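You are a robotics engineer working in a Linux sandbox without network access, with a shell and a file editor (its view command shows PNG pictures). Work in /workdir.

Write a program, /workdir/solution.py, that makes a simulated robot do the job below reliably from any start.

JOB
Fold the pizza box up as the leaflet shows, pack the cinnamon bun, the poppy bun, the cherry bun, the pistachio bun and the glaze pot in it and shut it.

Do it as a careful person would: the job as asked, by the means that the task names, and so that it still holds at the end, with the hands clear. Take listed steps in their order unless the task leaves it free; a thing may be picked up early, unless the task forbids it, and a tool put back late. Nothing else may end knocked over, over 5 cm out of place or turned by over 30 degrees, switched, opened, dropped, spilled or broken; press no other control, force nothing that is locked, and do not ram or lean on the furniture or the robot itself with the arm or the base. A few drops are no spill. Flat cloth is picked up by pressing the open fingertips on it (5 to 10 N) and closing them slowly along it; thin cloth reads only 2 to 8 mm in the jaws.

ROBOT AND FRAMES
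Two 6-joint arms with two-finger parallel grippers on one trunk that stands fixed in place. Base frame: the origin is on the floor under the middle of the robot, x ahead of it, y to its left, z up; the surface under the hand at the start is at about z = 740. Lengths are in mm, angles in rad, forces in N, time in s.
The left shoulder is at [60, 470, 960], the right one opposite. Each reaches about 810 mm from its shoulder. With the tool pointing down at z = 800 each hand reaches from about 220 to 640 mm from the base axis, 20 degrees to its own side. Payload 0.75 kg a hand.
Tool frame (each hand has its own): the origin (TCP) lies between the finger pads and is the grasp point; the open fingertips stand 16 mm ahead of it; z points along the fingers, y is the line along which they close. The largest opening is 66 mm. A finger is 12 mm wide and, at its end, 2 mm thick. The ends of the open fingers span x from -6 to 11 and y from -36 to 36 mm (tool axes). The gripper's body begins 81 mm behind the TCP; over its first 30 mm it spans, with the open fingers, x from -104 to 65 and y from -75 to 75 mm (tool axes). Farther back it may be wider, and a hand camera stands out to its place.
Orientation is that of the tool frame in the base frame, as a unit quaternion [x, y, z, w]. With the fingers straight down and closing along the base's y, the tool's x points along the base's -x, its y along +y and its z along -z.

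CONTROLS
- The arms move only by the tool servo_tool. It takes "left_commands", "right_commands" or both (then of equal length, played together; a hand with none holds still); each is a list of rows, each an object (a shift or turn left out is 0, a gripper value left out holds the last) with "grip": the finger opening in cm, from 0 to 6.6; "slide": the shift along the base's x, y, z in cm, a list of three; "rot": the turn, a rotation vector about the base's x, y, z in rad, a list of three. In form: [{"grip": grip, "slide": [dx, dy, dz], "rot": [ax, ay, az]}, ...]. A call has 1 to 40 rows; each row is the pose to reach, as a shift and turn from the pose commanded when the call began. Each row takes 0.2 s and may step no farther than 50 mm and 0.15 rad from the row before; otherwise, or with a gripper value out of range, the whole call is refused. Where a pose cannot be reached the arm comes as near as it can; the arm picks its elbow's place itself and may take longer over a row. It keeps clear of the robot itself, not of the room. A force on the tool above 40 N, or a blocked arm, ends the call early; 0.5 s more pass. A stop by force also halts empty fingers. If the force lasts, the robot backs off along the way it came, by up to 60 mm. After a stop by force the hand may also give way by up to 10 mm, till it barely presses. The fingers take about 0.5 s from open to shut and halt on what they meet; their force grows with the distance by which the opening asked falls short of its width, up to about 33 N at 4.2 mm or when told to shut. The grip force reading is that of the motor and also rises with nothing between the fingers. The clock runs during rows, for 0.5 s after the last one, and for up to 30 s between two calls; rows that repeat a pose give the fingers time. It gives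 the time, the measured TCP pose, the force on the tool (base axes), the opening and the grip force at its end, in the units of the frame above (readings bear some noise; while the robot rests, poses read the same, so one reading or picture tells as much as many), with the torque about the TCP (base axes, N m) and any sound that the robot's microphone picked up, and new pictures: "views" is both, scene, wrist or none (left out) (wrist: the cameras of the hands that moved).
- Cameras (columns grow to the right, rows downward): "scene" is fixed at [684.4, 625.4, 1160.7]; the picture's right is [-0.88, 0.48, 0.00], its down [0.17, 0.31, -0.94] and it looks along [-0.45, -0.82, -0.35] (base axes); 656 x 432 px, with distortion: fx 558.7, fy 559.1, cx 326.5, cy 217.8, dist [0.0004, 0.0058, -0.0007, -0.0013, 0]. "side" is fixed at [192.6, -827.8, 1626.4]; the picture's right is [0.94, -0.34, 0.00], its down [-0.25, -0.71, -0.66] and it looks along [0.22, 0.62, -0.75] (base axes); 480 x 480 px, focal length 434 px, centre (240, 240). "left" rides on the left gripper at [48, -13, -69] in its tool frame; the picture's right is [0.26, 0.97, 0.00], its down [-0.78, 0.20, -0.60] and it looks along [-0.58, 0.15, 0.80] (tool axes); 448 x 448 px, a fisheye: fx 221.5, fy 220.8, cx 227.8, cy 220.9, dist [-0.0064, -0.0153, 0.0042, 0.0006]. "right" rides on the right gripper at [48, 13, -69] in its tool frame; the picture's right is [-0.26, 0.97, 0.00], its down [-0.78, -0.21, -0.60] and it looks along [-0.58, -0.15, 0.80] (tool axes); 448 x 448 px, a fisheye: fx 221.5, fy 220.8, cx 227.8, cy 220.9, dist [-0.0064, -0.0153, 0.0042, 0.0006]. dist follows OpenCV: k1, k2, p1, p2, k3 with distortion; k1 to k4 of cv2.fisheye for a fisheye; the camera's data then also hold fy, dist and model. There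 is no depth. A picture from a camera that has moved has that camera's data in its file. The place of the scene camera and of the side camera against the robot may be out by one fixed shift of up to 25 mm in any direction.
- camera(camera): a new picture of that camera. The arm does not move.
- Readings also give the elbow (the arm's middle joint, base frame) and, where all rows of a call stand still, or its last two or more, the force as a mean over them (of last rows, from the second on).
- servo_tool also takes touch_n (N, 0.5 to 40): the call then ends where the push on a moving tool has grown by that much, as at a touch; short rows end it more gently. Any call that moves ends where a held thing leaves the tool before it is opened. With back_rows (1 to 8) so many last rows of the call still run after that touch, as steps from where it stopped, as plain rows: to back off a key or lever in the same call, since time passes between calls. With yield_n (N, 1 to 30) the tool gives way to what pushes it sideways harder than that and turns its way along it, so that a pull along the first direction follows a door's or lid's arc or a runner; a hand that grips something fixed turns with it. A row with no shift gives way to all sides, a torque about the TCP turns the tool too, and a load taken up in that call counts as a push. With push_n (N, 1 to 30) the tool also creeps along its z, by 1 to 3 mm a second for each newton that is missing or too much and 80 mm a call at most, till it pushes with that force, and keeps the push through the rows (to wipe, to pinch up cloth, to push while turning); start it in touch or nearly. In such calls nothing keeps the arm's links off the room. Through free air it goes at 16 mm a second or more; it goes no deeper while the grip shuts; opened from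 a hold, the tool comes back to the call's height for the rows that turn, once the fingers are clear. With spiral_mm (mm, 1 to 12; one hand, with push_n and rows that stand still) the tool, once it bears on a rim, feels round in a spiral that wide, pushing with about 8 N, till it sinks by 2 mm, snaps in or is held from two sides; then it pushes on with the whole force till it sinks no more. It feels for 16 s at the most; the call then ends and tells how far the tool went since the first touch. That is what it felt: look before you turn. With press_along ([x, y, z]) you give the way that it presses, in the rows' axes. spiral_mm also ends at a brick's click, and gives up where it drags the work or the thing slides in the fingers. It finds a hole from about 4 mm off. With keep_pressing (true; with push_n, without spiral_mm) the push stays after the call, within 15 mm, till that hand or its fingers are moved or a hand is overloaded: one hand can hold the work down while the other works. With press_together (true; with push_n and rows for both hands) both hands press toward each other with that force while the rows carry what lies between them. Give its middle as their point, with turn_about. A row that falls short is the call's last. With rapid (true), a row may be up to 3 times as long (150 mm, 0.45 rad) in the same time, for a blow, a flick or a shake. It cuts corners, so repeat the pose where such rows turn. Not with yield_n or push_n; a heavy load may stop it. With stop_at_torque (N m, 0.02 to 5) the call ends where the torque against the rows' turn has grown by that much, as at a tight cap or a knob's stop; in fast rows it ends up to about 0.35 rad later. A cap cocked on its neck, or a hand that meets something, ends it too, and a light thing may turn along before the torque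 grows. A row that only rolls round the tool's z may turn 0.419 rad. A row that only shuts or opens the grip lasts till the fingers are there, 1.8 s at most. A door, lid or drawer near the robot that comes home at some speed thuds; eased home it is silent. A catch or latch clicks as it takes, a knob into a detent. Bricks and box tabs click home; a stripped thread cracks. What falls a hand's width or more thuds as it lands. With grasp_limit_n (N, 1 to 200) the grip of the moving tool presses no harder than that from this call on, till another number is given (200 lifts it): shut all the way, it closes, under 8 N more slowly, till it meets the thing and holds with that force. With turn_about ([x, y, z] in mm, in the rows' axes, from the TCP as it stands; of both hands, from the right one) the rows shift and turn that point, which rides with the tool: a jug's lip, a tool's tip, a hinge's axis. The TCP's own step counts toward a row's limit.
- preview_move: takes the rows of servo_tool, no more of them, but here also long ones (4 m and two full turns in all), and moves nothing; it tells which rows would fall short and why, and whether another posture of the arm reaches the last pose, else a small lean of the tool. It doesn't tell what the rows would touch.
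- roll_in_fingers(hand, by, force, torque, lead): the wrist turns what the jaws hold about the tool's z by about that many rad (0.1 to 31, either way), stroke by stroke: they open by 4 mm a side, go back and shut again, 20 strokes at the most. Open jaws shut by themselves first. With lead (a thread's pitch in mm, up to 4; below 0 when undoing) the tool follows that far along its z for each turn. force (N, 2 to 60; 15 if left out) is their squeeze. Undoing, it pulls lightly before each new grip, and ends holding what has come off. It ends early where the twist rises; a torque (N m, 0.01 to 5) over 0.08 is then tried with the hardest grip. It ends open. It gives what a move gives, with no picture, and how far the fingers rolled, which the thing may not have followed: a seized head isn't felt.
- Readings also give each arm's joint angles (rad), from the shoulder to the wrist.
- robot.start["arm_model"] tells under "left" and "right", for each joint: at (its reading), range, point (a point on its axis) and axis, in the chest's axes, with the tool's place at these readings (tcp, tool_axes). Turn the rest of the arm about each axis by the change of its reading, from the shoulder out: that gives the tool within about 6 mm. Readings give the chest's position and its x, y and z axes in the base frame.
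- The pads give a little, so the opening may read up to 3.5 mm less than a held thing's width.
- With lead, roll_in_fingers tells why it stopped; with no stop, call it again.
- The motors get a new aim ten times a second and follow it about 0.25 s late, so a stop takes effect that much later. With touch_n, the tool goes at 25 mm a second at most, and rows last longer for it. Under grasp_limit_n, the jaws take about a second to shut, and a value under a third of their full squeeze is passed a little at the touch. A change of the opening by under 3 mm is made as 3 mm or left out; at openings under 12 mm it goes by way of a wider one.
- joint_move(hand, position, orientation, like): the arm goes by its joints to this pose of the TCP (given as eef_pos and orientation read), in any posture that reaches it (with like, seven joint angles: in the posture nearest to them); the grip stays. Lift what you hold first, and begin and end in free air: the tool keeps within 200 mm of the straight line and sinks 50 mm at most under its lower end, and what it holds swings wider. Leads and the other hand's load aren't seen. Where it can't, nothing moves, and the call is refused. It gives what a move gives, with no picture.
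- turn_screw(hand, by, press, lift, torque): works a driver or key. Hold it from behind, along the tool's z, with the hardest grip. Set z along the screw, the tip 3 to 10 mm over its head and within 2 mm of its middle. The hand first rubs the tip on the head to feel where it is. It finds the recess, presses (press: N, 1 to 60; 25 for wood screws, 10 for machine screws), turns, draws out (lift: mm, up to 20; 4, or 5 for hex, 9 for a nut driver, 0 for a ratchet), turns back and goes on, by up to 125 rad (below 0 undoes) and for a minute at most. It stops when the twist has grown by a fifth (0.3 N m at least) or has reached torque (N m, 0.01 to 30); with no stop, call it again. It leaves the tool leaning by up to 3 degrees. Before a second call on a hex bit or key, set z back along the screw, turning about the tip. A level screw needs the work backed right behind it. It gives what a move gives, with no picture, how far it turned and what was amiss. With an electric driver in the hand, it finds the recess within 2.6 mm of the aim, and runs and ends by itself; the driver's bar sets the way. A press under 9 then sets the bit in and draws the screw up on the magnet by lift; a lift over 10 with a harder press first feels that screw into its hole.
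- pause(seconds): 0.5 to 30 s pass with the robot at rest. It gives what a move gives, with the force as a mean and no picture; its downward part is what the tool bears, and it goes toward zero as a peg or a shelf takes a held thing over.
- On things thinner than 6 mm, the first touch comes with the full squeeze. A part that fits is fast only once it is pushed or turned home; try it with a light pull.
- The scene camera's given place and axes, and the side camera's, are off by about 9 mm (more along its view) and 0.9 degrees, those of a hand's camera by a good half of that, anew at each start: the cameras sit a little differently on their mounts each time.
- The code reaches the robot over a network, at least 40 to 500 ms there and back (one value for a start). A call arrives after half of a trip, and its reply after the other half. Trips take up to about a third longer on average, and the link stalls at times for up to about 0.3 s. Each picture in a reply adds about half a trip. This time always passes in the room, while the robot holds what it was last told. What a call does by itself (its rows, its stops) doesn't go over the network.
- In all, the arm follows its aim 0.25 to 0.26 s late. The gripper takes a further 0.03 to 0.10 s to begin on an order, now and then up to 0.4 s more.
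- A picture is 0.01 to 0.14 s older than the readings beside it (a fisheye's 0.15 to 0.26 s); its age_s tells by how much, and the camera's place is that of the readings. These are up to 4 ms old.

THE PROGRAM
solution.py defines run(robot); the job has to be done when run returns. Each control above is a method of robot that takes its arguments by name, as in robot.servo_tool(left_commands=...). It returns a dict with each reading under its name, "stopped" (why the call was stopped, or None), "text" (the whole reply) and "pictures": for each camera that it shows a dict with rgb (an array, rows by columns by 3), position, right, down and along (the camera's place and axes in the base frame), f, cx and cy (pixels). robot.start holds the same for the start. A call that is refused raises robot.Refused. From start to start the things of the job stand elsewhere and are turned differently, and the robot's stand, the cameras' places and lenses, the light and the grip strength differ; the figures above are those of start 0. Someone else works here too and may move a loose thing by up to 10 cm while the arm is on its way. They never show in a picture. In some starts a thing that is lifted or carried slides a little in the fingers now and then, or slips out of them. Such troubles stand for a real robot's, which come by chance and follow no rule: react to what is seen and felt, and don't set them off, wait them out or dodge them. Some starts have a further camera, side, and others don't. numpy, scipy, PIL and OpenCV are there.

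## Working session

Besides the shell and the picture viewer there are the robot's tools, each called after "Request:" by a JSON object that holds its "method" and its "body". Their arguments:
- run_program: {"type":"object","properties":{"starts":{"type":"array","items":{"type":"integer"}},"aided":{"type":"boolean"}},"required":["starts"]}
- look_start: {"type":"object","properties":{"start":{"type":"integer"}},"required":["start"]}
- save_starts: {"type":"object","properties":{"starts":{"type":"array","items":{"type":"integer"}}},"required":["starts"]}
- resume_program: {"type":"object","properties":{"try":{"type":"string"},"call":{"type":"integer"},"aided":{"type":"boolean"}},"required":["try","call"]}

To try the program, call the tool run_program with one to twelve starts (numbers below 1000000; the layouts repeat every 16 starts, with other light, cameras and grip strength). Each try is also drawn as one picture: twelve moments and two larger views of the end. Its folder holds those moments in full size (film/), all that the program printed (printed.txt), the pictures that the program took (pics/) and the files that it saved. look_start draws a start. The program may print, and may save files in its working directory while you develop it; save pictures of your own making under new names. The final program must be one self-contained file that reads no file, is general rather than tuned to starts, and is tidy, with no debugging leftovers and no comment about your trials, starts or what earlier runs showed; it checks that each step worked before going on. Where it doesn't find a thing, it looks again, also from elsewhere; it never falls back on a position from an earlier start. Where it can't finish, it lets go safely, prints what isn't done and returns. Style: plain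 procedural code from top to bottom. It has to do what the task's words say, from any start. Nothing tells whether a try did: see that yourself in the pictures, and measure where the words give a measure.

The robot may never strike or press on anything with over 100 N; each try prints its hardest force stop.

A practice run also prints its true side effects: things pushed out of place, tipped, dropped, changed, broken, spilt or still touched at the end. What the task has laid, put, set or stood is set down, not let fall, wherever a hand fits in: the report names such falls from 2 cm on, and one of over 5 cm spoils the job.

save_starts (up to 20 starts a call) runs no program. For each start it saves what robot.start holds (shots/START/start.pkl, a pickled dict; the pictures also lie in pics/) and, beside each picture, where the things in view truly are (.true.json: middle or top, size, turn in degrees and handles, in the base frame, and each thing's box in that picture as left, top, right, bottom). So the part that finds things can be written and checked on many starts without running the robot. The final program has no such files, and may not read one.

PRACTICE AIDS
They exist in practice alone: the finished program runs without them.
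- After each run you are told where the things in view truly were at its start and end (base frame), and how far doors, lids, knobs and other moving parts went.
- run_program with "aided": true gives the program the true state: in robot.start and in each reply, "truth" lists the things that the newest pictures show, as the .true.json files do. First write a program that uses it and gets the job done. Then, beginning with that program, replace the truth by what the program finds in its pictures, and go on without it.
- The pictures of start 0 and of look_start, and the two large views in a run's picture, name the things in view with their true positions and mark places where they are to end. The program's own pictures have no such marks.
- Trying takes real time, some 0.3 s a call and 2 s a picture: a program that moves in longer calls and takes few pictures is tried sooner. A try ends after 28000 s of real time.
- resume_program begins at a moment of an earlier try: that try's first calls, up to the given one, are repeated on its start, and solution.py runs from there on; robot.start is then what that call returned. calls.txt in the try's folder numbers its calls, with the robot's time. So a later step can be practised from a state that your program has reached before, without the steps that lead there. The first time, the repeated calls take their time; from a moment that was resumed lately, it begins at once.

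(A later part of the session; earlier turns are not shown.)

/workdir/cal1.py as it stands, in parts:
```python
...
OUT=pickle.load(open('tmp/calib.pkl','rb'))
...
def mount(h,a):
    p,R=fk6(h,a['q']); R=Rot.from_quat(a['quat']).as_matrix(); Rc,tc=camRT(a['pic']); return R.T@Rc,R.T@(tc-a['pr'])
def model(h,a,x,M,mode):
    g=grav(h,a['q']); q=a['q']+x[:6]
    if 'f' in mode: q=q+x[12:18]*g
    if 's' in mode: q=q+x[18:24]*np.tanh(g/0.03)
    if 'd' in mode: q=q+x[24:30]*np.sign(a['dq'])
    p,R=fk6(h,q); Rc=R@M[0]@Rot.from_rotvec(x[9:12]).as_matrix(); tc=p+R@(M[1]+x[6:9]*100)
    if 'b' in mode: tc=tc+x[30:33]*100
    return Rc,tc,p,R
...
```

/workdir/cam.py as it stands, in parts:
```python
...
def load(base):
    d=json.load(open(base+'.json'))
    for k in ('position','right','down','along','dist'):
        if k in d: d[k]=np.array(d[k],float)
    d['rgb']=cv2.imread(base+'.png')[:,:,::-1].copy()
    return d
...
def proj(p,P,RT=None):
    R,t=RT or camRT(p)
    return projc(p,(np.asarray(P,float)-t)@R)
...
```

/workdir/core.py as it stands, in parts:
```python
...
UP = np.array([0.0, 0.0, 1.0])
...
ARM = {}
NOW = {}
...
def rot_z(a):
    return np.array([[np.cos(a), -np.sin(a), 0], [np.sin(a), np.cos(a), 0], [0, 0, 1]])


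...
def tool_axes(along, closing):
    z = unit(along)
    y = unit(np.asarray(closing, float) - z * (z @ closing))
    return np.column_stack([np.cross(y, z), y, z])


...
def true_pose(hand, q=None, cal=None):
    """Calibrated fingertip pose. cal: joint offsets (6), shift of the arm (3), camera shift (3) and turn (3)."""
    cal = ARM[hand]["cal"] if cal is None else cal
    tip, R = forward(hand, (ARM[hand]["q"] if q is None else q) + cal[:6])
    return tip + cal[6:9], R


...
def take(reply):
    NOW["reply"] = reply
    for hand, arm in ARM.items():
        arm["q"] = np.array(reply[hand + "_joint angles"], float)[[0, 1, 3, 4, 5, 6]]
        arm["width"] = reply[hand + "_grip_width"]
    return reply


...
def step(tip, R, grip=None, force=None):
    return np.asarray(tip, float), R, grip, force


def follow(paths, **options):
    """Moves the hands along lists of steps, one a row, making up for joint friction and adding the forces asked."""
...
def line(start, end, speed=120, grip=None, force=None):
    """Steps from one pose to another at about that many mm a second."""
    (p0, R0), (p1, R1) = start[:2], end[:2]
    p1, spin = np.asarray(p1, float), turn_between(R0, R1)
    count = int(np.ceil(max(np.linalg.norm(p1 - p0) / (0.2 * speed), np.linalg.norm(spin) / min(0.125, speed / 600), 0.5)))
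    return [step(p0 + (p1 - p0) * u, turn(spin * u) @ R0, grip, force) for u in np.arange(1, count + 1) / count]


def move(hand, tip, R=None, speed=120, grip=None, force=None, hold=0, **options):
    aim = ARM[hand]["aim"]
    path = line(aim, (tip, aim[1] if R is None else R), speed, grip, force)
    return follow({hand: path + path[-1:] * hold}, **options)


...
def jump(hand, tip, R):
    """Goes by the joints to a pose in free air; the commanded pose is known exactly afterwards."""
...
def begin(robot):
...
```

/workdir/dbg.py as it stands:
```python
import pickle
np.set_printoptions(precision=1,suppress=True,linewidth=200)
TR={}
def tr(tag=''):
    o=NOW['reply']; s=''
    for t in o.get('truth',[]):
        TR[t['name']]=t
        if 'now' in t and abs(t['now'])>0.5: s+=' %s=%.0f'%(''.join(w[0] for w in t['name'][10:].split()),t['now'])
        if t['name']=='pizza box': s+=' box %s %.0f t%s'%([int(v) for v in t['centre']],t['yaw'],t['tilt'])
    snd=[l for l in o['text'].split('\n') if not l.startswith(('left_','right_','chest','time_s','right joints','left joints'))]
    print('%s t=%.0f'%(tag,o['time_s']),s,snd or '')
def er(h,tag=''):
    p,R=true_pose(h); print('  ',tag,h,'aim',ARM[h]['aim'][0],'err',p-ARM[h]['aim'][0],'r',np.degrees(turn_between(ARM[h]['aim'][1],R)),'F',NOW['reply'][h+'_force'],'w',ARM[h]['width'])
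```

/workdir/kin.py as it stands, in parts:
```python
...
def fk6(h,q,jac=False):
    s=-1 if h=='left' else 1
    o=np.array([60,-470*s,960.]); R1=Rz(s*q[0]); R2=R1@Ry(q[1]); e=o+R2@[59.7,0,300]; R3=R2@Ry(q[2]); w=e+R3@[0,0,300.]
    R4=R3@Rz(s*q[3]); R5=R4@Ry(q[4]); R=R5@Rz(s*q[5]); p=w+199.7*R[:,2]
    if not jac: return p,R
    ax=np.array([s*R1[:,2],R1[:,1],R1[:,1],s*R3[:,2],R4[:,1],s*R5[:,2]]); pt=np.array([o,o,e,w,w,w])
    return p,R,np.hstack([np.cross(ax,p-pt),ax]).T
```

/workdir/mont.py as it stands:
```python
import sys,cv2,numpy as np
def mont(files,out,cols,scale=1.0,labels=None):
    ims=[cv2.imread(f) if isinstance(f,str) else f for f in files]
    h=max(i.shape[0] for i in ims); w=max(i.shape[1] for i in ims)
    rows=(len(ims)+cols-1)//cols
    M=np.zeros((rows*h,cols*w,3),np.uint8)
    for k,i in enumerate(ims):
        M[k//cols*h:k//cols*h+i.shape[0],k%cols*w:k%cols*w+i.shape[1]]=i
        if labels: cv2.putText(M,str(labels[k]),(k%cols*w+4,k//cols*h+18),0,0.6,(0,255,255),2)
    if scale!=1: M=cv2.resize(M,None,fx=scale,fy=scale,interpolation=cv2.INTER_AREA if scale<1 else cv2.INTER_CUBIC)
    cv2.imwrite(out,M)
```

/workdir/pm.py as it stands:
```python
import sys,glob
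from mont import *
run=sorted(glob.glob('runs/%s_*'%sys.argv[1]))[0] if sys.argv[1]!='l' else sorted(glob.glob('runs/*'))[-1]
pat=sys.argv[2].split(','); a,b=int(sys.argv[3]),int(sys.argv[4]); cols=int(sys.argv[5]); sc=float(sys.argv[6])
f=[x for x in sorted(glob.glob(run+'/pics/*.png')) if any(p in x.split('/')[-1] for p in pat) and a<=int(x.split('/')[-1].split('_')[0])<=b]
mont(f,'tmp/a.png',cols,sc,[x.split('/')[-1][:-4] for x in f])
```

Request:
{"method": "run_program", "body": {"starts": [0], "aided": true}}

```text
start 0: the program ran to its end; ended at 51 s after 43 calls; force stops 0; side effects: none; picture: runs/008_start0/film.png
truly, at the start (base frame, mm): pizza box middle [431.0, -176.0, 741.0], turned -175.0 degrees; cinnamon bun middle [328.0, 72.0, 762.0]; pizza box inside top [431.0, -178.0, 743.0], turned -175.0 degrees; poppy bun middle [294.0, 155.0, 762.0]; cherry bun middle [412.0, 106.0, 762.0]; pistachio bun middle [377.0, 189.0, 762.0]; glaze pot middle [495.0, 140.0, 764.0], turned -68.0 degrees; pizza box right front ear middle [302.0, -65.0, 741.0], turned to -0.0 degrees (shut 90.0, open 0.0); pizza box right side middle [313.0, -187.0, 741.0], turned to 0.0 degrees (shut 90.0, open 0.0); pizza box front wall middle [419.0, -54.0, 741.0], turned to -0.0 degrees (shut 90.0, open 0.0); pizza box wall top middle [416.0, -24.0, 741.0], turned to -0.0 degrees (shut 90.0, open 0.0); pizza box inner wall middle [414.0, 5.0, 741.0], turned to 0.0 degrees (shut 90.0, open 0.0); dark serving board middle [394.0, 148.0, 745.0], turned -68.0 degrees; pizza box right back ear middle [325.0, -309.0, 741.0], turned to 0.0 degrees (shut 90.0, open 0.0); pizza box back wall middle [442.0, -299.0, 741.0], turned to -0.0 degrees (shut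 90.0, open 0.0); pizza box left front ear middle [537.0, -43.0, 741.0], turned to -0.0 degrees (shut 90.0, open 0.0)
truly, at the end (base frame, mm): pizza box middle [431.0, -176.0, 741.0], turned -175.0 degrees; cinnamon bun middle [328.0, 72.0, 762.0]; pizza box inside top [431.0, -178.0, 743.0], turned -175.0 degrees; poppy bun middle [294.0, 155.0, 762.0]; cherry bun middle [412.0, 106.0, 762.0]; pistachio bun middle [377.0, 189.0, 762.0]; glaze pot middle [495.0, 140.0, 764.0], turned -68.0 degrees; pizza box right side middle [313.0, -187.0, 741.0], turned to 0.0 degrees (shut 90.0, open 0.0); pizza box back wall middle [442.0, -299.0, 741.0], turned to -0.0 degrees (shut 90.0, open 0.0); dark serving board middle [394.0, 148.0, 745.0], turned -68.0 degrees; pizza box inner wall middle [414.0, 5.0, 741.0], turned to 0.0 degrees (shut 90.0, open 0.0); pizza box right back ear middle [325.0, -309.0, 741.0], turned to 0.0 degrees (shut 90.0, open 0.0); pizza box wall top middle [416.0, -24.0, 741.0], turned to -0.0 degrees (shut 90.0, open 0.0); pizza box front wall middle [419.0, -54.0, 741.0], turned to -0.0 degrees (shut 90.0, open 0.0); pizza box right front ear middle [302.0, -65.0, 741.0], turned to -0.0 degrees (shut 90.0, open 0.0); pizza box left side middle [548.0, -165.0, 741.0], turned to 0.0 degrees (shut 90.0, open 0.0)
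truly, parts that move: pizza box right front ear turns from 90 (shut) to 0 (open) degrees: -0 at the start, -0 to -0 on the way, -0 at the end; pizza box right side turns from 90 (shut) to 0 (open) degrees: 0 at the start, 0 to 0 on the way, 0 at the end; pizza box front wall turns from 90 (shut) to 0 (open) degrees: -0 at the start, -0 to -0 on the way, -0 at the end; pizza box wall top turns from 90 (shut) to 0 (open) degrees: -0 at the start, -0 to -0 on the way, -0 at the end; pizza box inner wall turns from 90 (shut) to 0 (open) degrees: 0 at the start, 0 to 0 on the way, 0 at the end; pizza box right back ear turns from 90 (shut) to 0 (open) degrees: 0 at the start, 0 to 0 on the way, 0 at the end; pizza box back wall turns from 90 (shut) to 0 (open) degrees: -0 at the start, -0 to -0 on the way, -0 at the end; pizza box left front ear turns from 90 (shut) to 0 (open) degrees: -0 at the start, -0 to -0 on the way, -0 at the end
    left aim [380.  60. 880.] err [-0.1 -0.1  0.1] r [ 0.  -0.2 -0.3] F [2.0, -1.4, 4.5] w 66.0
    right aim [ 380. -120.  820.] err [ 0.2 -0.1 -0.1] r [0.  0.1 0.2] F [0.3, 2.3, 5.2] w 66.0
0.1871390832947225
    right aim [ 380. -120.  820.] err [ 0.2 -0.1 -0.1] r [0.  0.1 0.2] F [0.3, 2.3, 5.2] w 66.0
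    right aim [ 380. -120.  820.] err [-1.3  2.   1.4] r [0.2 0.2 0.3] F [0.7, -0.8, -5.8] w 0.0
0.8376183619385766
    right aim [ 380. -120.  820.] err [0.3 0.1 0.8] r [ 0.2 -0.1  0.2] F [-0.3, -0.3, -6.5] w 0.0
    right aim [ 391.  -188.4  788.3] err [-0.3  0.6 -0.7] r [ 0.4  0.1 -0.3] F [8.9, 7.0, -4.5] w 0.0
        0.9640005577503457 21.3
    right aim [ 371.  -194.8  821.5] err [-0.3  0.5 -0.5] r [ 0.2  0.3 -0.2] F [8.9, 6.5, -5.8] w 0.0
        0.8040131507225232 22.6
    right aim [ 384.  -189.   829.3] err [-1.6  1.2 -0.4] r [ 0.5 -0.1 -0.3] F [-8.5, -6.1, 0.0] w 0.0
        1.484550783466089 27.2
    right aim [ 395.1 -195.   814.7] err [-0.   0.5 -0.1] r [ 0.2  0.1 -0.2] F [-7.3, -6.0, 3.3] w 0.0
        0.4864993167520427 28.3
    right aim [ 416.1 -244.8  840.7] err [-0.4  0.3 -1.1] r [0.3 0.2 0. ] F [9.9, 5.0, -4.8] w 0.0
        1.1902537994804845 29.9
    right aim [ 388.3 -221.5  836.6] err [-0.8  1.1 -1.1] r [ 0.1  0.4 -0. ] F [10.2, 6.6, -2.3] w 0.0
        0.9097736509671327 32.3
    right aim [ 368.1 -226.9  795.6] err [1.8 0.5 1.8] r [ 0.  -0.4  0.1] F [1.5, 0.6, 4.6] w 0.0
        1.0062731772757199 34.8
    right aim [ 362.8 -218.4  817.2] err [-0.4  0.5 -0.2] r [0.2 0.2 0.2] F [0.2, 0.9, -7.2] w 0.0
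        0.7081419944933715 35.9
    right aim [ 380.6 -228.5  863.4] err [ 0.1  0.9 -0. ] r [0.2 0.3 0. ] F [0.8, 1.3, -6.1] w 0.0
        0.9414012059821867 37.5
    right aim [ 394.7 -218.7  851.2] err [0.3 0.3 0.7] r [ 0.4 -0.2 -0. ] F [-7.5, -5.0, 0.8] w 0.0
        0.8485086243586192 38.6
    right aim [ 402.4 -228.2  811.4] err [-0.4  0.4  0.9] r [ 0.2  0.1 -0.2] F [0.9, 1.6, 3.9] w 0.0
        1.0488051545338837 40.0
    right aim [ 397.9 -223.4  815. ] err [-1.4 -0.9 -1.5] r [0.1 0.5 0. ] F [8.0, 4.7, -4.7] w 0.0
        2.931714892729485 44.3
    right aim [ 387.8 -190.5  857.2] err [-0.  -0.7 -1.2] r [-0.2 -0.2  0.2] F [1.2, -0.6, -6.7] w 0.0
        1.1610687246427114 49.4
    right aim [ 379.6 -203.1  838.3] err [ 0.1  0.2 -1. ] r [ 0.1 -0.1  0.2] F [9.2, 7.2, -2.4] w 0.0
        1.0119000706362535 50.5
```

```bash
cd /workdir; python3 pm.py l left,right 1 99 4 1
```

```text
(no output)
```

View /workdir/tmp/a.png

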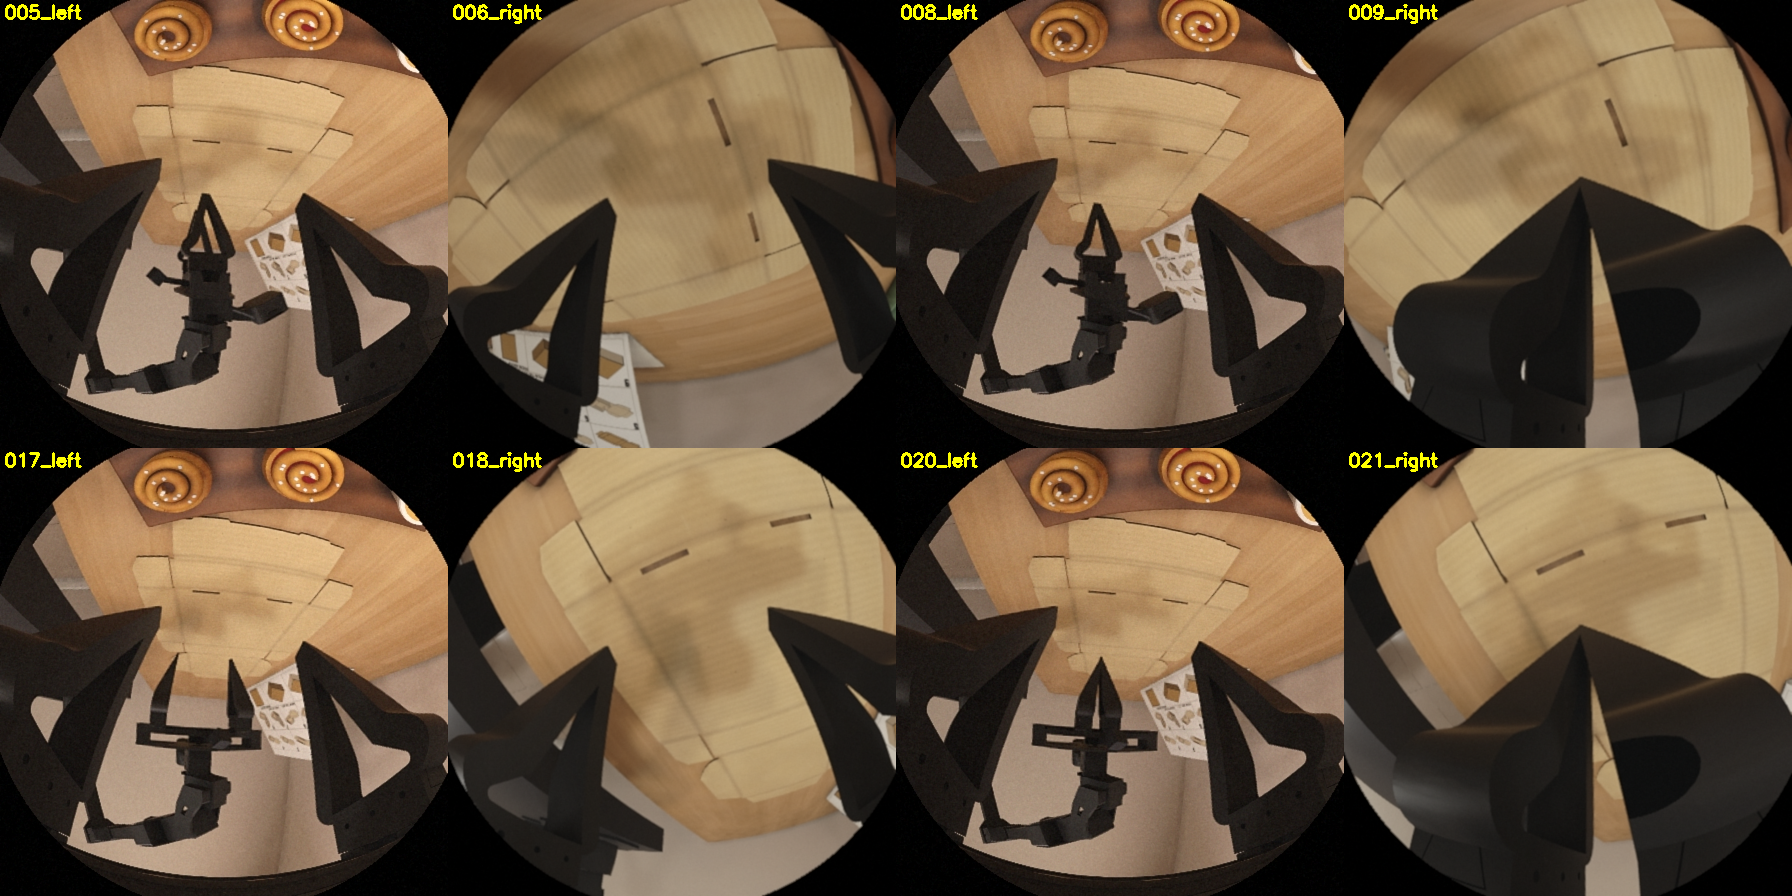

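```bash
cd /workdir; cat > cal2.py <<'E'
from cal1_lib import *
import cv2
from cam import proj
from mont import mont
CAL={}
ims=[]
for s,(c,yaw,L) in OUT.items():
  for h in ('right','left'):
    A=[a for a in L if a['h']==h and a['qual']>.6]; Ms=[mount(h,a) for a in A]; M=(Rot.from_matrix([m[0] for m in Ms]).mean().as_matrix(),np.mean([m[1] for m in Ms],0))
    mode='b'
    def res(x,raw=False):
        r=[]
        for a in A:
            Rc,tc,p,R=model(h,a,x,M,mode); dt=(tc-a['tc'])@Rc; dr=Rot.from_matrix(a['Rc'].T@Rc).as_rotvec()
            tip=M[0].T@(np.array([0,0,16])-M[1]); r.append(np.r_[dt+np.cross(dr,tip),np.degrees(dr)*3])
        return np.r_[np.ravel(r),x/0.05]
    x=least_squares(res,np.zeros(33)).x
    Rm=M[0]@Rot.from_rotvec(x[9:12]).as_matrix(); tm=M[1]+x[6:9]*100
    CAL[s,h]=(np.r_[x[:6],x[30:33]*100,x[6:9]*100,x[9:12]],Rm,tm); print(s,h,np.degrees(x[:6]),x[30:33]*100,tm,M[1])
    p=dict(A[2]['pic']); p['rgb']=np.median([a['pic']['rgb'] for a in A],0).astype(np.uint8)
    for y in (33,-33):
        X,Z=np.meshgrid(np.arange(-25,25,1/6),np.arange(-30,25,1/6)); uv=proj(p,np.stack([X,0*X+y,Z],-1),(Rm,tm)).astype(np.float32)
        im=(255*(cv2.remap(p['rgb'],uv[...,0],uv[...,1],cv2.INTER_CUBIC)/255.)**.5).astype(np.uint8)[:,:,::-1].copy()
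        for v in (-6,0,6): cv2.line(im,((v+25)*6,0),((v+25)*6,400),(0,255,0),1)
        for v in (0,16): cv2.line(im,(0,(v+30)*6),(400,(v+30)*6),(0,255,0),1)
        ims.append(im)
pickle.dump(CAL,open('tmp/CAL.pkl','wb'))
mont(ims,'tmp/a.png',4)
L=pickle.load(open('runs/008_start0/log.pkl','rb')); ims=[]
for k,ax in ((0,0),(2,0),(4,1),(6,1)):
    a=L[k]; xl,Rm,tm=CAL[0,'left']; p,R=fk6('left',a['q']['left']+xl[:6]); p=p+xl[6:9]; RT=(R@Rm,p+R@tm)
    xr=CAL[0,'right'][0]; p,R=fk6('right',a['q']['right']+xr[:6]); p=p+xr[6:9]
    U,Z=np.meshgrid(np.arange(-130,100,1/2),np.arange(-230,30,1/2)); P=np.stack([U,0*U+(33 if k==0 else 0),Z],-1) if ax==0 else np.stack([0*U,U,Z],-1)
    uv=proj(a['pic'],P@R.T+p,RT).astype(np.float32); im=cv2.remap(a['pic']['rgb'],uv[...,0],uv[...,1],cv2.INTER_CUBIC)[:,:,::-1].copy()
    for v in range(-120,100,20): cv2.line(im,((v+130)*2,0),((v+130)*2,600),(0,255*(v==0),255),1)
    for v in range(-220,30,20): cv2.line(im,(0,(v+230)*2),(600,(v+230)*2),(0,255*(v==0),255),1)
    ims.append(im)
mont(ims,'tmp/b.png',4)
E
sed '/^for s,(c,yaw,L)/,$d' cal1.py > cal1_lib.py; python3 cal2.py
```

```text
0 right [-0.5 -0.2  0.2  2.1 -0.7  1. ] [-0.9 -2.7  0.3] [ 43.4   8.4 -61.2] [ 48.  12. -71.]
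0 left [ 0.4  0.1 -0.7 -0.4  0.9 -1.3] [ 2.6  2.5 -1.7] [ 46.2 -12.5 -71.2] [ 47.9 -12.7 -68.7]
3 right [-0.5 -0.1 -0.   2.1  1.8 -1.5] [ 5.8 -2.7 -0.3] [ 56.4   8.8 -77.1] [ 48.2  13.2 -70.9]
3 left [ 0.9  0.5 -0.4 -3.  -0.1 -0.9] [ 0.  -1.6 -2. ] [ 47.2 -10.5 -62.7] [ 47.9 -12.4 -69.1]
15 right [-0.5 -0.   0.4  1.4 -2.7  0.1] [-7.7 -0.3  1.6] [ 46.   21.1 -68.7] [ 48.4  12.8 -70.7]
15 left [-0.5 -0.5  0.6  1.9  0.2 -1.5] [ 3.8 -0.  -4.1] [ 48.6 -12.6 -73.7] [ 47.9 -12.5 -69.1]
```

View /workdir/tmp/a.png

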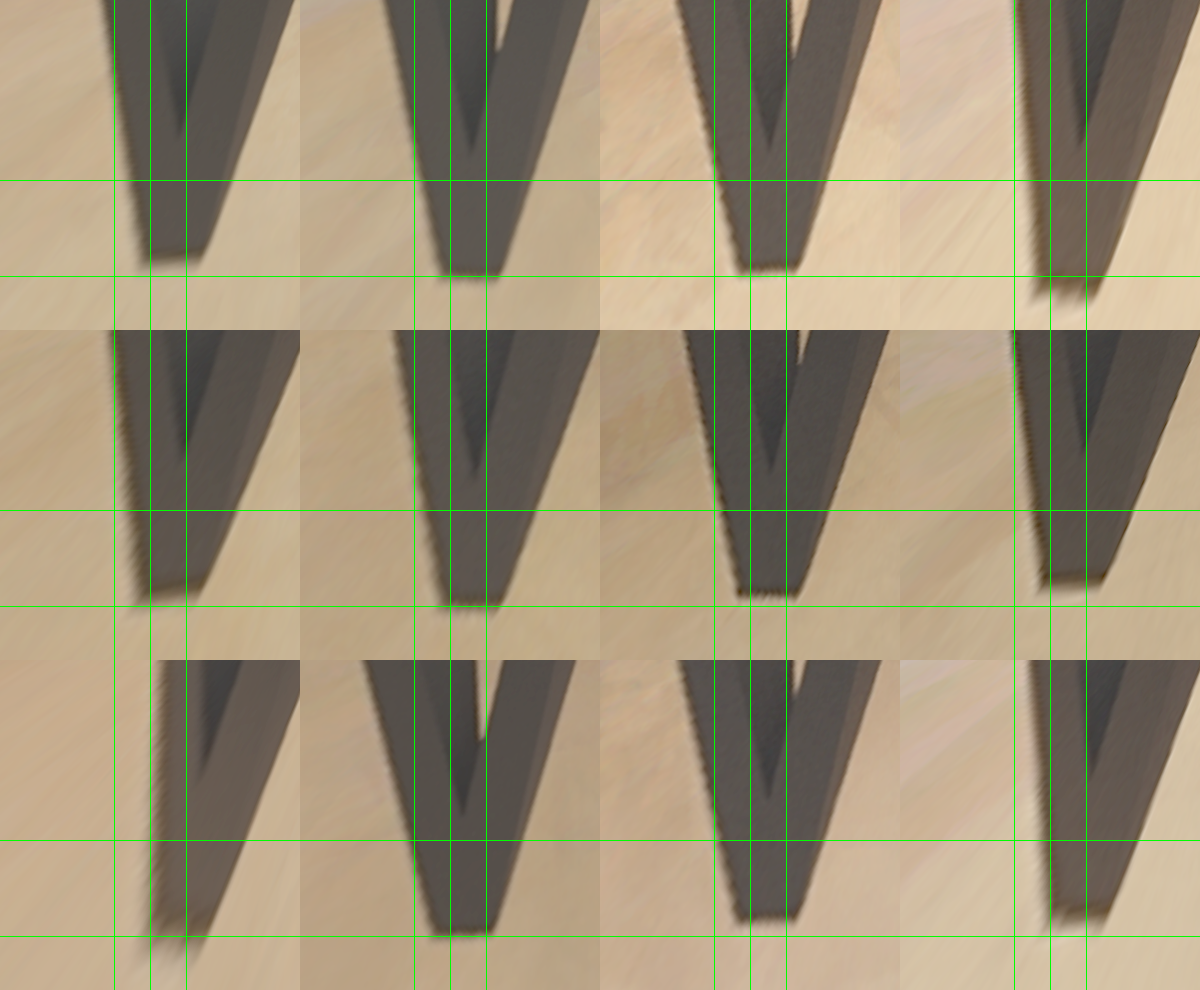

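View /workdir/tmp/b.png

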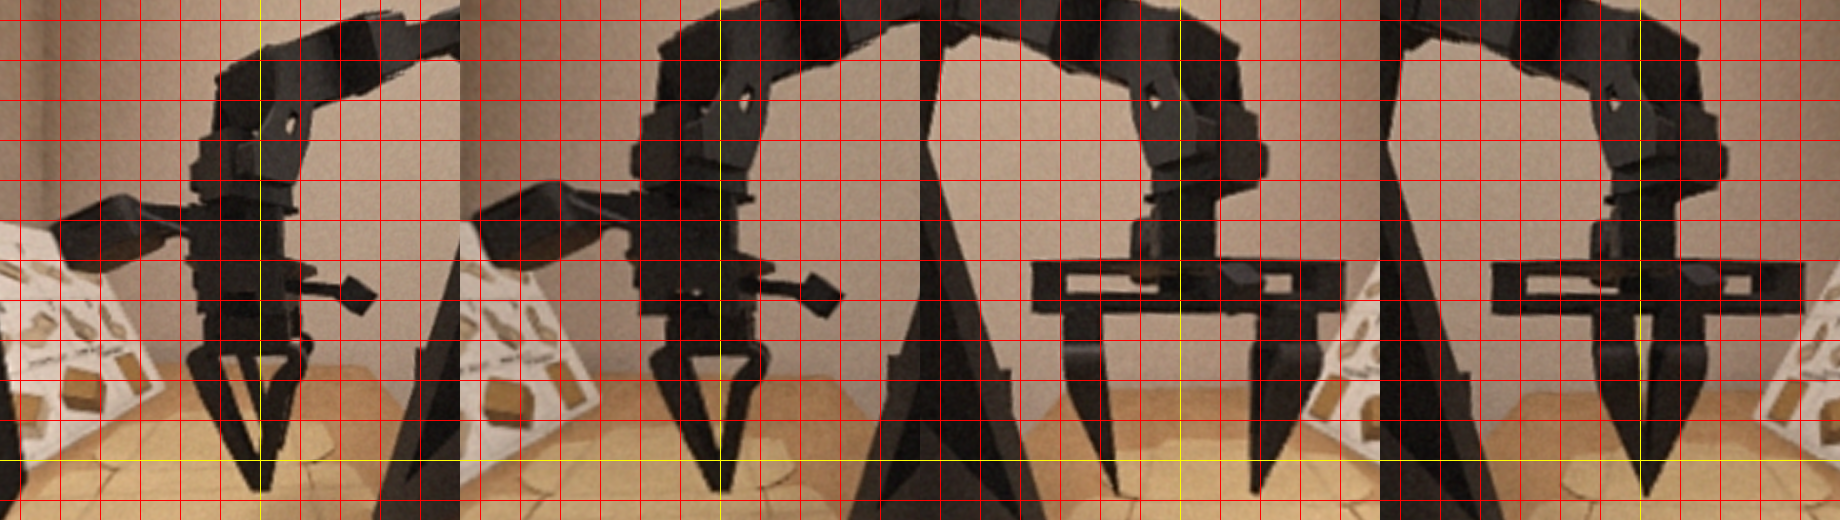

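```bash
cd /workdir
python3 - <<'E' >> dbg.py
import pickle,numpy as np
C=pickle.load(open('tmp/CAL.pkl','rb'))
print('CALS=',{k:np.round(v[0],5).tolist() for k,v in C.items()})
print('''
BOX={}
def setbox(s=0):
    A=[];Bq=[]
    loc={'':(0,0),' inside':(0,1.8)}
    b=TR['pizza box']; BOX['c']=np.array(b['centre'])*[1,1,0]+[0,0,740]
    y=np.radians(b['yaw'])
    BOX['R']=rot_z(y)
def W(x,y,z): return BOX['c']+BOX['R']@np.array([x,y,z],float)
def D(x,y,z): return BOX['R']@np.array([x,y,z],float)
def usecal(s):
    for h in ARM: ARM[h]['cal']=np.array(CALS[s,h]); ARM[h]['aim']=true_pose(h)
def fing(p,R,y): return p-R@[3.5,y,-0.5]
def look(tag='',cam='scene'):
    take(NOW['robot'].camera(camera=cam)); tr(tag)
''')
E
cat core.py dbg.py > solution.py; cat >> solution.py <<'E'
def run(robot):
    begin(robot); tr(); usecal(0); setbox()
    RL=tool_axes([0.3,-0.55,-0.9],[0.85,0.5,0])
    jump('left',W(-20,-80,40),RL)
    move('left',W(-20,-80,3),speed=40,grip=0)
    move('left',W(-20,-80,3),force=-6*UP,hold=2); er('left'); look(); setbox()
    t=np.radians(12)
    RR=tool_axes(D(-np.sin(t),0,-np.cos(t)),D(1,0,0))
    F=lambda r,a,dz=0: fing(W(91.5+r*np.cos(np.radians(a)),50,r*np.sin(np.radians(a))+dz),RR,33)
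    jump('right',F(60,0,30),RR)
    move('right',F(60,0,0),speed=40,force=-1*UP,views='wrist'); er('right');tr()
    move('right',F(52,0,0),speed=20,force=D(-1.5,0,-1),views='wrist'); er('right');tr()
    for a0,a1 in ((0,10),(10,25),(25,45)):
        follow({'right':[step(F(50,a),RR,force=D(-1.5,0,0)) for a in np.arange(a0,a1+1,2.5)]},views='wrist'); er('right');tr(a1)
    for top in (60,90,120,150):
        follow({'right':[step(F(44,a),RR) for a in np.arange(45,top+1,5)]},views='wrist'); er('right');tr(top)
        follow({'right':[step(F(44,a),RR) for a in np.arange(top,19,-10)]}+[] if 0 else {'right':[step(F(44,a),RR) for a in np.arange(top,19,-10)]},views='wrist'); tr('released')
    robot.pause(seconds=10); look('later','right')
E
```

```text
(no output)
```

Request:
{"method": "run_program", "body": {"starts": [0], "aided": true}}

```text
start 0: the program crashed; ended at 6 s after 4 calls; force stops 0; side effects: bun box is still touched; picture: runs/009_start0/film.png
truly, at the start (base frame, mm): pizza box middle [431.0, -176.0, 741.0], turned -175.0 degrees; cinnamon bun middle [328.0, 72.0, 762.0]; pizza box inside top [431.0, -178.0, 743.0], turned -175.0 degrees; poppy bun middle [294.0, 155.0, 762.0]; cherry bun middle [412.0, 106.0, 762.0]; pistachio bun middle [377.0, 189.0, 762.0]; glaze pot middle [495.0, 140.0, 764.0], turned -68.0 degrees; pizza box right front ear middle [302.0, -65.0, 741.0], turned to -0.0 degrees (shut 90.0, open 0.0); pizza box right side middle [313.0, -187.0, 741.0], turned to 0.0 degrees (shut 90.0, open 0.0); pizza box front wall middle [419.0, -54.0, 741.0], turned to -0.0 degrees (shut 90.0, open 0.0); pizza box wall top middle [416.0, -24.0, 741.0], turned to -0.0 degrees (shut 90.0, open 0.0); pizza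 box inner wall middle [414.0, 5.0, 741.0], turned to 0.0 degrees (shut 90.0, open 0.0); dark serving board middle [394.0, 148.0, 745.0], turned -68.0 degrees; pizza box right back ear middle [325.0, -309.0, 741.0], turned to 0.0 degrees (shut 90.0, open 0.0); pizza box back wall middle [442.0, -299.0, 741.0], turned to -0.0 degrees (shut 90.0, open 0.0); pizza box left front ear middle [537.0, -43.0, 741.0], turned to -0.0 degrees (shut 90.0, open 0.0)
truly, at the end (base frame, mm): pizza box middle [432.0, -179.0, 741.0], turned -175.0 degrees; cinnamon bun middle [328.0, 72.0, 762.0]; pizza box inside top [432.0, -181.0, 743.0], turned -175.0 degrees; poppy bun middle [294.0, 155.0, 762.0]; cherry bun middle [412.0, 106.0, 762.0]; pistachio bun middle [377.0, 189.0, 762.0]; glaze pot middle [495.0, 140.0, 764.0], turned -68.0 degrees; pizza box front wall middle [421.0, -56.0, 741.0], turned to 0.0 degrees (shut 90.0, open 0.0); pizza box wall top middle [418.0, -27.0, 741.0], turned to -0.0 degrees (shut 90.0, open 0.0); pizza box inner wall middle [416.0, 3.0, 742.0], turned to -0.0 degrees (shut 90.0, open 0.0); pizza box left front ear middle [539.0, -46.0, 741.0], turned to 0.0 degrees (shut 90.0, open 0.0); pizza box left side middle [550.0, -168.0, 741.0], turned to 0.0 degrees (shut 90.0, open 0.0); pizza box right front ear middle [303.0, -68.0, 741.0], turned to 0.0 degrees (shut 90.0, open 0.0); pizza box right side middle [314.0, -190.0, 741.0], turned to 0.0 degrees (shut 90.0, open 0.0); pizza box back wall middle [443.0, -302.0, 741.0], turned to -0.0 degrees (shut 90.0, open 0.0); pizza box left back ear middle [561.0, -290.0, 742.0], turned to 0.0 degrees (shut 90.0, open 0.0)
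truly, parts that move: pizza box right front ear turns from 90 (shut) to 0 (open) degrees: -0 at the start, -0 to -0 on the way, 0 at the end; pizza box right side turns from 90 (shut) to 0 (open) degrees: 0 at the start, 0 to 0 on the way, 0 at the end; pizza box front wall turns from 90 (shut) to 0 (open) degrees: -0 at the start, -0 to -0 on the way, 0 at the end; pizza box wall top turns from 90 (shut) to 0 (open) degrees: -0 at the start, -0 to -0 on the way, -0 at the end; pizza box inner wall turns from 90 (shut) to 0 (open) degrees: 0 at the start, 0 to 0 on the way, -0 at the end; pizza box right back ear turns from 90 (shut) to 0 (open) degrees: 0 at the start, 0 to 0 on the way, 0 at the end; pizza box back wall turns from 90 (shut) to 0 (open) degrees: -0 at the start, -0 to -0 on the way, -0 at the end; pizza box left front ear turns from 90 (shut) to 0 (open) degrees: -0 at the start, -0 to -0 on the way, 0 at the end
 t=0  box [431, -176, 741] -175 t0 
    left aim [444.  -94.6 743. ] err [ 1.6 -2.7  5.2] r [-0.3 -0.3 -0.1] F [-4.7, 8.8, 19.7] w 0.0
Traceback (most recent call last):
  File "solution.py", line 270, in run
    move('left',W(-20,-80,3),force=-6*UP,hold=2); er('left'); look(); setbox()
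                                                              ~~~~^^
  File "solution.py", line 263, in look
    take(NOW['robot'].camera(camera=cam)); tr(tag)
    ~~~~^^^^^^^^^^^^^^^^^^^^^^^^^^^^^^^^^
  File "solution.py", line 114, in take
    arm["q"] = np.array(reply[hand + "_joint angles"], float)[[0, 1, 3, 4, 5, 6]]
                        ~~~~~^^^^^^^^^^^^^^^^^^^^^^^^
KeyError: 'left_joint angles'
```

```bash
cd /workdir; python3 pm.py l right 1 99 5 0.7
```

```text
Traceback (most recent call last):
  File "/workdir/pm.py", line 6, in <module>
    mont(f,'tmp/a.png',cols,sc,[x.split('/')[-1][:-4] for x in f])
    ~~~~^^^^^^^^^^^^^^^^^^^^^^^^^^^^^^^^^^^^^^^^^^^^^^^^^^^^^^^^^^
  File "/workdir/mont.py", line 4, in mont
    h=max(i.shape[0] for i in ims); w=max(i.shape[1] for i in ims)
ValueError: max() iterable argument is empty
```

View /workdir/tmp/a.png

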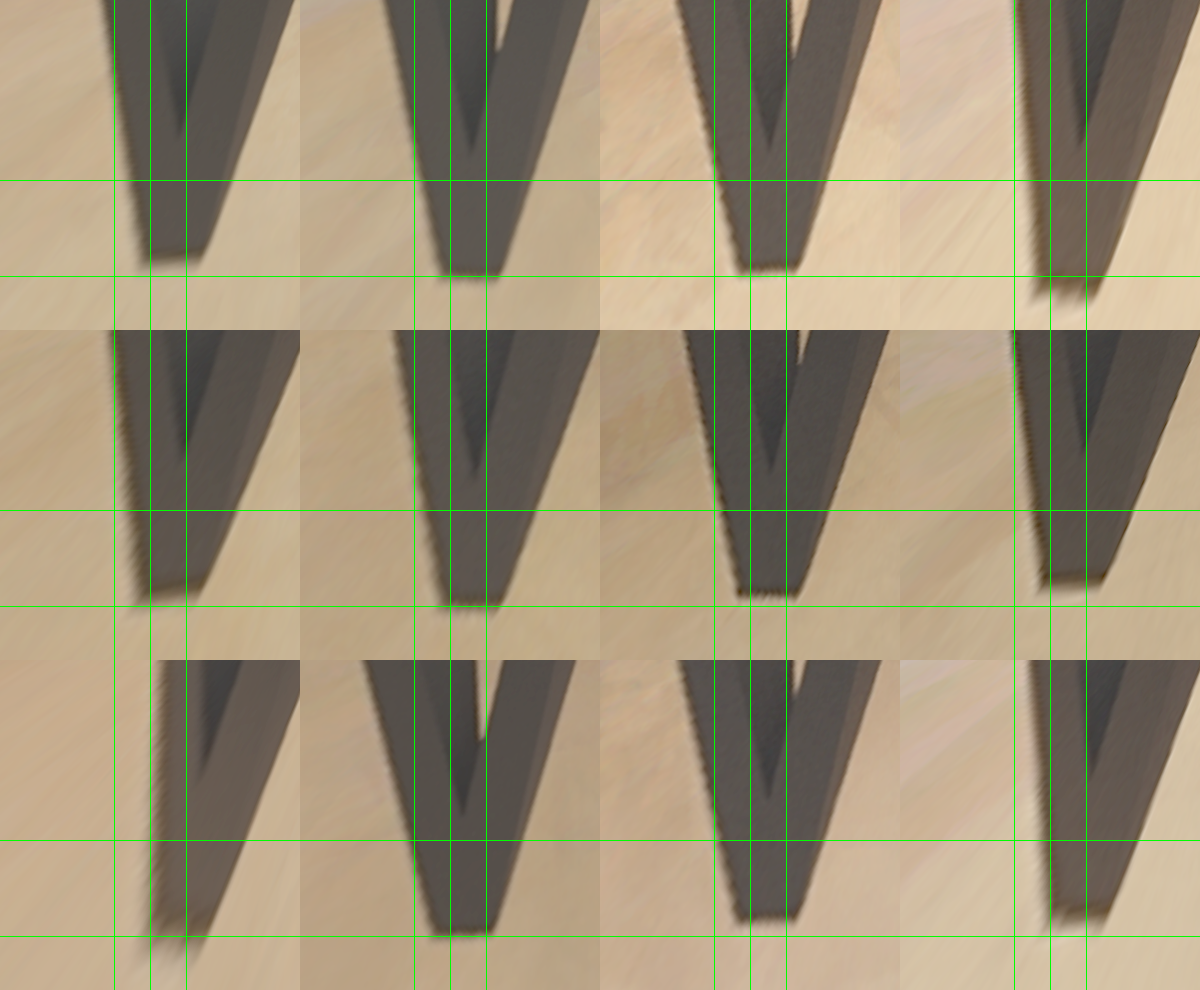

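```bash
cd /workdir; sed -i "s/take(NOW\['robot'\].camera(camera=cam)); tr(tag)/NOW['reply']={**NOW['reply'],**NOW['robot'].camera(camera=cam)}; tr(tag)/" dbg.py solution.py; sed -i "s/move('left',W(-20,-80,3),/move('left',W(-20,-80,8),/" solution.py
```

```text
(no output)
```

Request:
{"method": "run_program", "body": {"starts": [0], "aided": true}}

```text
start 0: the program ran to its end; ended at 53 s after 20 calls; force stops 0; side effects: bun box is still touched; picture: runs/010_start0/film.png
truly, at the start (base frame, mm): pizza box middle [431.0, -176.0, 741.0], turned -175.0 degrees; cinnamon bun middle [328.0, 72.0, 762.0]; pizza box inside top [431.0, -178.0, 743.0], turned -175.0 degrees; poppy bun middle [294.0, 155.0, 762.0]; cherry bun middle [412.0, 106.0, 762.0]; pistachio bun middle [377.0, 189.0, 762.0]; glaze pot middle [495.0, 140.0, 764.0], turned -68.0 degrees; pizza box right front ear middle [302.0, -65.0, 741.0], turned to -0.0 degrees (shut 90.0, open 0.0); pizza box right side middle [313.0, -187.0, 741.0], turned to 0.0 degrees (shut 90.0, open 0.0); pizza box front wall middle [419.0, -54.0, 741.0], turned to -0.0 degrees (shut 90.0, open 0.0); pizza box wall top middle [416.0, -24.0, 741.0], turned to -0.0 degrees (shut 90.0, open 0.0); pizza box inner wall middle [414.0, 5.0, 741.0], turned to 0.0 degrees (shut 90.0, open 0.0); dark serving board middle [394.0, 148.0, 745.0], turned -68.0 degrees; pizza box right back ear middle [325.0, -309.0, 741.0], turned to 0.0 degrees (shut 90.0, open 0.0); pizza box back wall middle [442.0, -299.0, 741.0], turned to -0.0 degrees (shut 90.0, open 0.0); pizza box left front ear middle [537.0, -43.0, 741.0], turned to -0.0 degrees (shut 90.0, open 0.0)
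truly, at the end (base frame, mm): pizza box middle [434.0, -178.0, 741.0], turned -174.0 degrees; cinnamon bun middle [328.0, 72.0, 762.0]; pizza box inside top [434.0, -179.0, 743.0], turned -174.0 degrees; poppy bun middle [294.0, 155.0, 762.0]; cherry bun middle [412.0, 106.0, 762.0]; pistachio bun middle [377.0, 189.0, 762.0]; glaze pot middle [495.0, 140.0, 764.0], turned -68.0 degrees; pizza box front wall middle [420.0, -55.0, 742.0], turned to 0.5 degrees (shut 90.0, open 0.0); pizza box right side middle [316.0, -191.0, 742.0], turned to 0.3 degrees (shut 90.0, open 0.0); pizza box wall top middle [417.0, -25.0, 742.0], turned to -0.0 degrees (shut 90.0, open 0.0); pizza box right back ear middle [330.0, -312.0, 742.0], turned to -0.0 degrees (shut 90.0, open 0.0); pizza box inner wall middle [414.0, 4.0, 742.0], turned to -0.0 degrees (shut 90.0, open 0.0); pizza box left front ear middle [538.0, -43.0, 742.0], turned to 0.4 degrees (shut 90.0, open 0.0); pizza box left side middle [551.0, -165.0, 741.0], turned to 0.0 degrees (shut 90.0, open 0.0); pizza box back wall middle [447.0, -300.0, 741.0], turned to -0.0 degrees (shut 90.0, open 0.0); pizza box right front ear middle [303.0, -69.0, 742.0], turned to 0.1 degrees (shut 90.0, open 0.0)
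truly, parts that move: pizza box right front ear turns from 90 (shut) to 0 (open) degrees: -0 at the start, -0 to 0.1 on the way, 0.1 at the end; pizza box right side turns from 90 (shut) to 0 (open) degrees: 0 at the start, 0 to 4.6 on the way, 0.3 at the end; pizza box front wall turns from 90 (shut) to 0 (open) degrees: -0 at the start, -0 to 0.5 on the way, 0.5 at the end; pizza box wall top turns from 90 (shut) to 0 (open) degrees: -0 at the start, -0 to -0 on the way, -0 at the end; pizza box inner wall turns from 90 (shut) to 0 (open) degrees: 0 at the start, 0 to 0 on the way, -0 at the end; pizza box right back ear turns from 90 (shut) to 0 (open) degrees: 0 at the start, 0 to 0 on the way, -0 at the end; pizza box back wall turns from 90 (shut) to 0 (open) degrees: -0 at the start, -0.2 to -0 on the way, -0 at the end; pizza box left front ear turns from 90 (shut) to 0 (open) degrees: -0 at the start, -0 to 0.5 on the way, 0.4 at the end
 t=0  box [431, -176, 741] -175 t0 
    left aim [444.  -94.6 748. ] err [ 0.4 -0.8 -0.6] r [ 0.1 -0.1 -0.2] F [-7.3, 11.0, 16.6] w 0.0
 t=5  box [431, -178, 741] -175 t0 ['taken']
    right aim [ 316.4 -234.7  746.4] err [ 0.2 -2.1  0.9] r [-0.4 -0.1 -0.4] F [-1.8, 0.1, 13.3] w 66.0
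 t=9  box [431, -178, 741] -175 t0 
    right aim [ 324.4 -234.   746.4] err [ 0.3 -0.1  1.1] r [-0.2 -0.   0. ] F [-12.8, -9.0, 9.9] w 66.0
 t=10  box [431, -178, 741] -175 t0 
    right aim [ 327.1 -233.8  755.1] err [ 0.4 -1.8 -3.4] r [-0.4  0.4  0.3] F [-2.4, 0.4, -10.3] w 66.0
10 t=12  box [433, -178, 742] -174 t0 rs=5 
    right aim [ 331.  -233.4  767.5] err [4.2 1.4 1.6] r [ 0.5 -0.4 -0.1] F [0.0, -1.1, -7.3] w 66.0
25 t=14  box [434, -177, 741] -174 t0 
    right aim [ 340.9 -232.6  781.7] err [4.1 0.6 0.9] r [ 0.5 -0.3 -0. ] F [-0.5, 0.0, -8.4] w 66.0
45 t=17  box [434, -178, 741] -174 t0 
    right aim [ 354.2 -231.4  784.5] err [1.4 2.  3.9] r [ 0.4 -0.5  0.1] F [-2.6, -2.0, -3.2] w 66.0
60 t=19  box [434, -178, 741] -174 t0 
released t=21  box [434, -178, 741] -174 t0 
    right aim [ 376.2 -229.5  790.4] err [0.8 0.3 1. ] r [ 0.2  0.  -0. ] F [-6.8, -5.7, 1.4] w 66.0
90 t=23  box [434, -178, 741] -174 t0 
released t=26  box [434, -178, 741] -174 t0 
    right aim [ 398.1 -227.6  784.5] err [0.1 0.7 0.7] r [-0.  -0.  -0.1] F [-7.3, -5.9, 1.8] w 66.0
120 t=30  box [434, -178, 741] -174 t0 
released t=33  box [434, -178, 741] -174 t0 
    right aim [ 414.1 -226.2  768.4] err [0.5 0.1 0.7] r [ 0.2 -0.1 -0.2] F [-6.4, -5.1, 3.7] w 66.0
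150 t=38  box [434, -178, 741] -174 t0 
released t=42  box [434, -178, 741] -174 t0 
later t=42  box [434, -178, 741] -174 t0 ['taken']
```

```bash
cd /workdir; rm tmp/a.png; python3 pm.py l right 1 99 5 0.6
```

```text
(no output)
```

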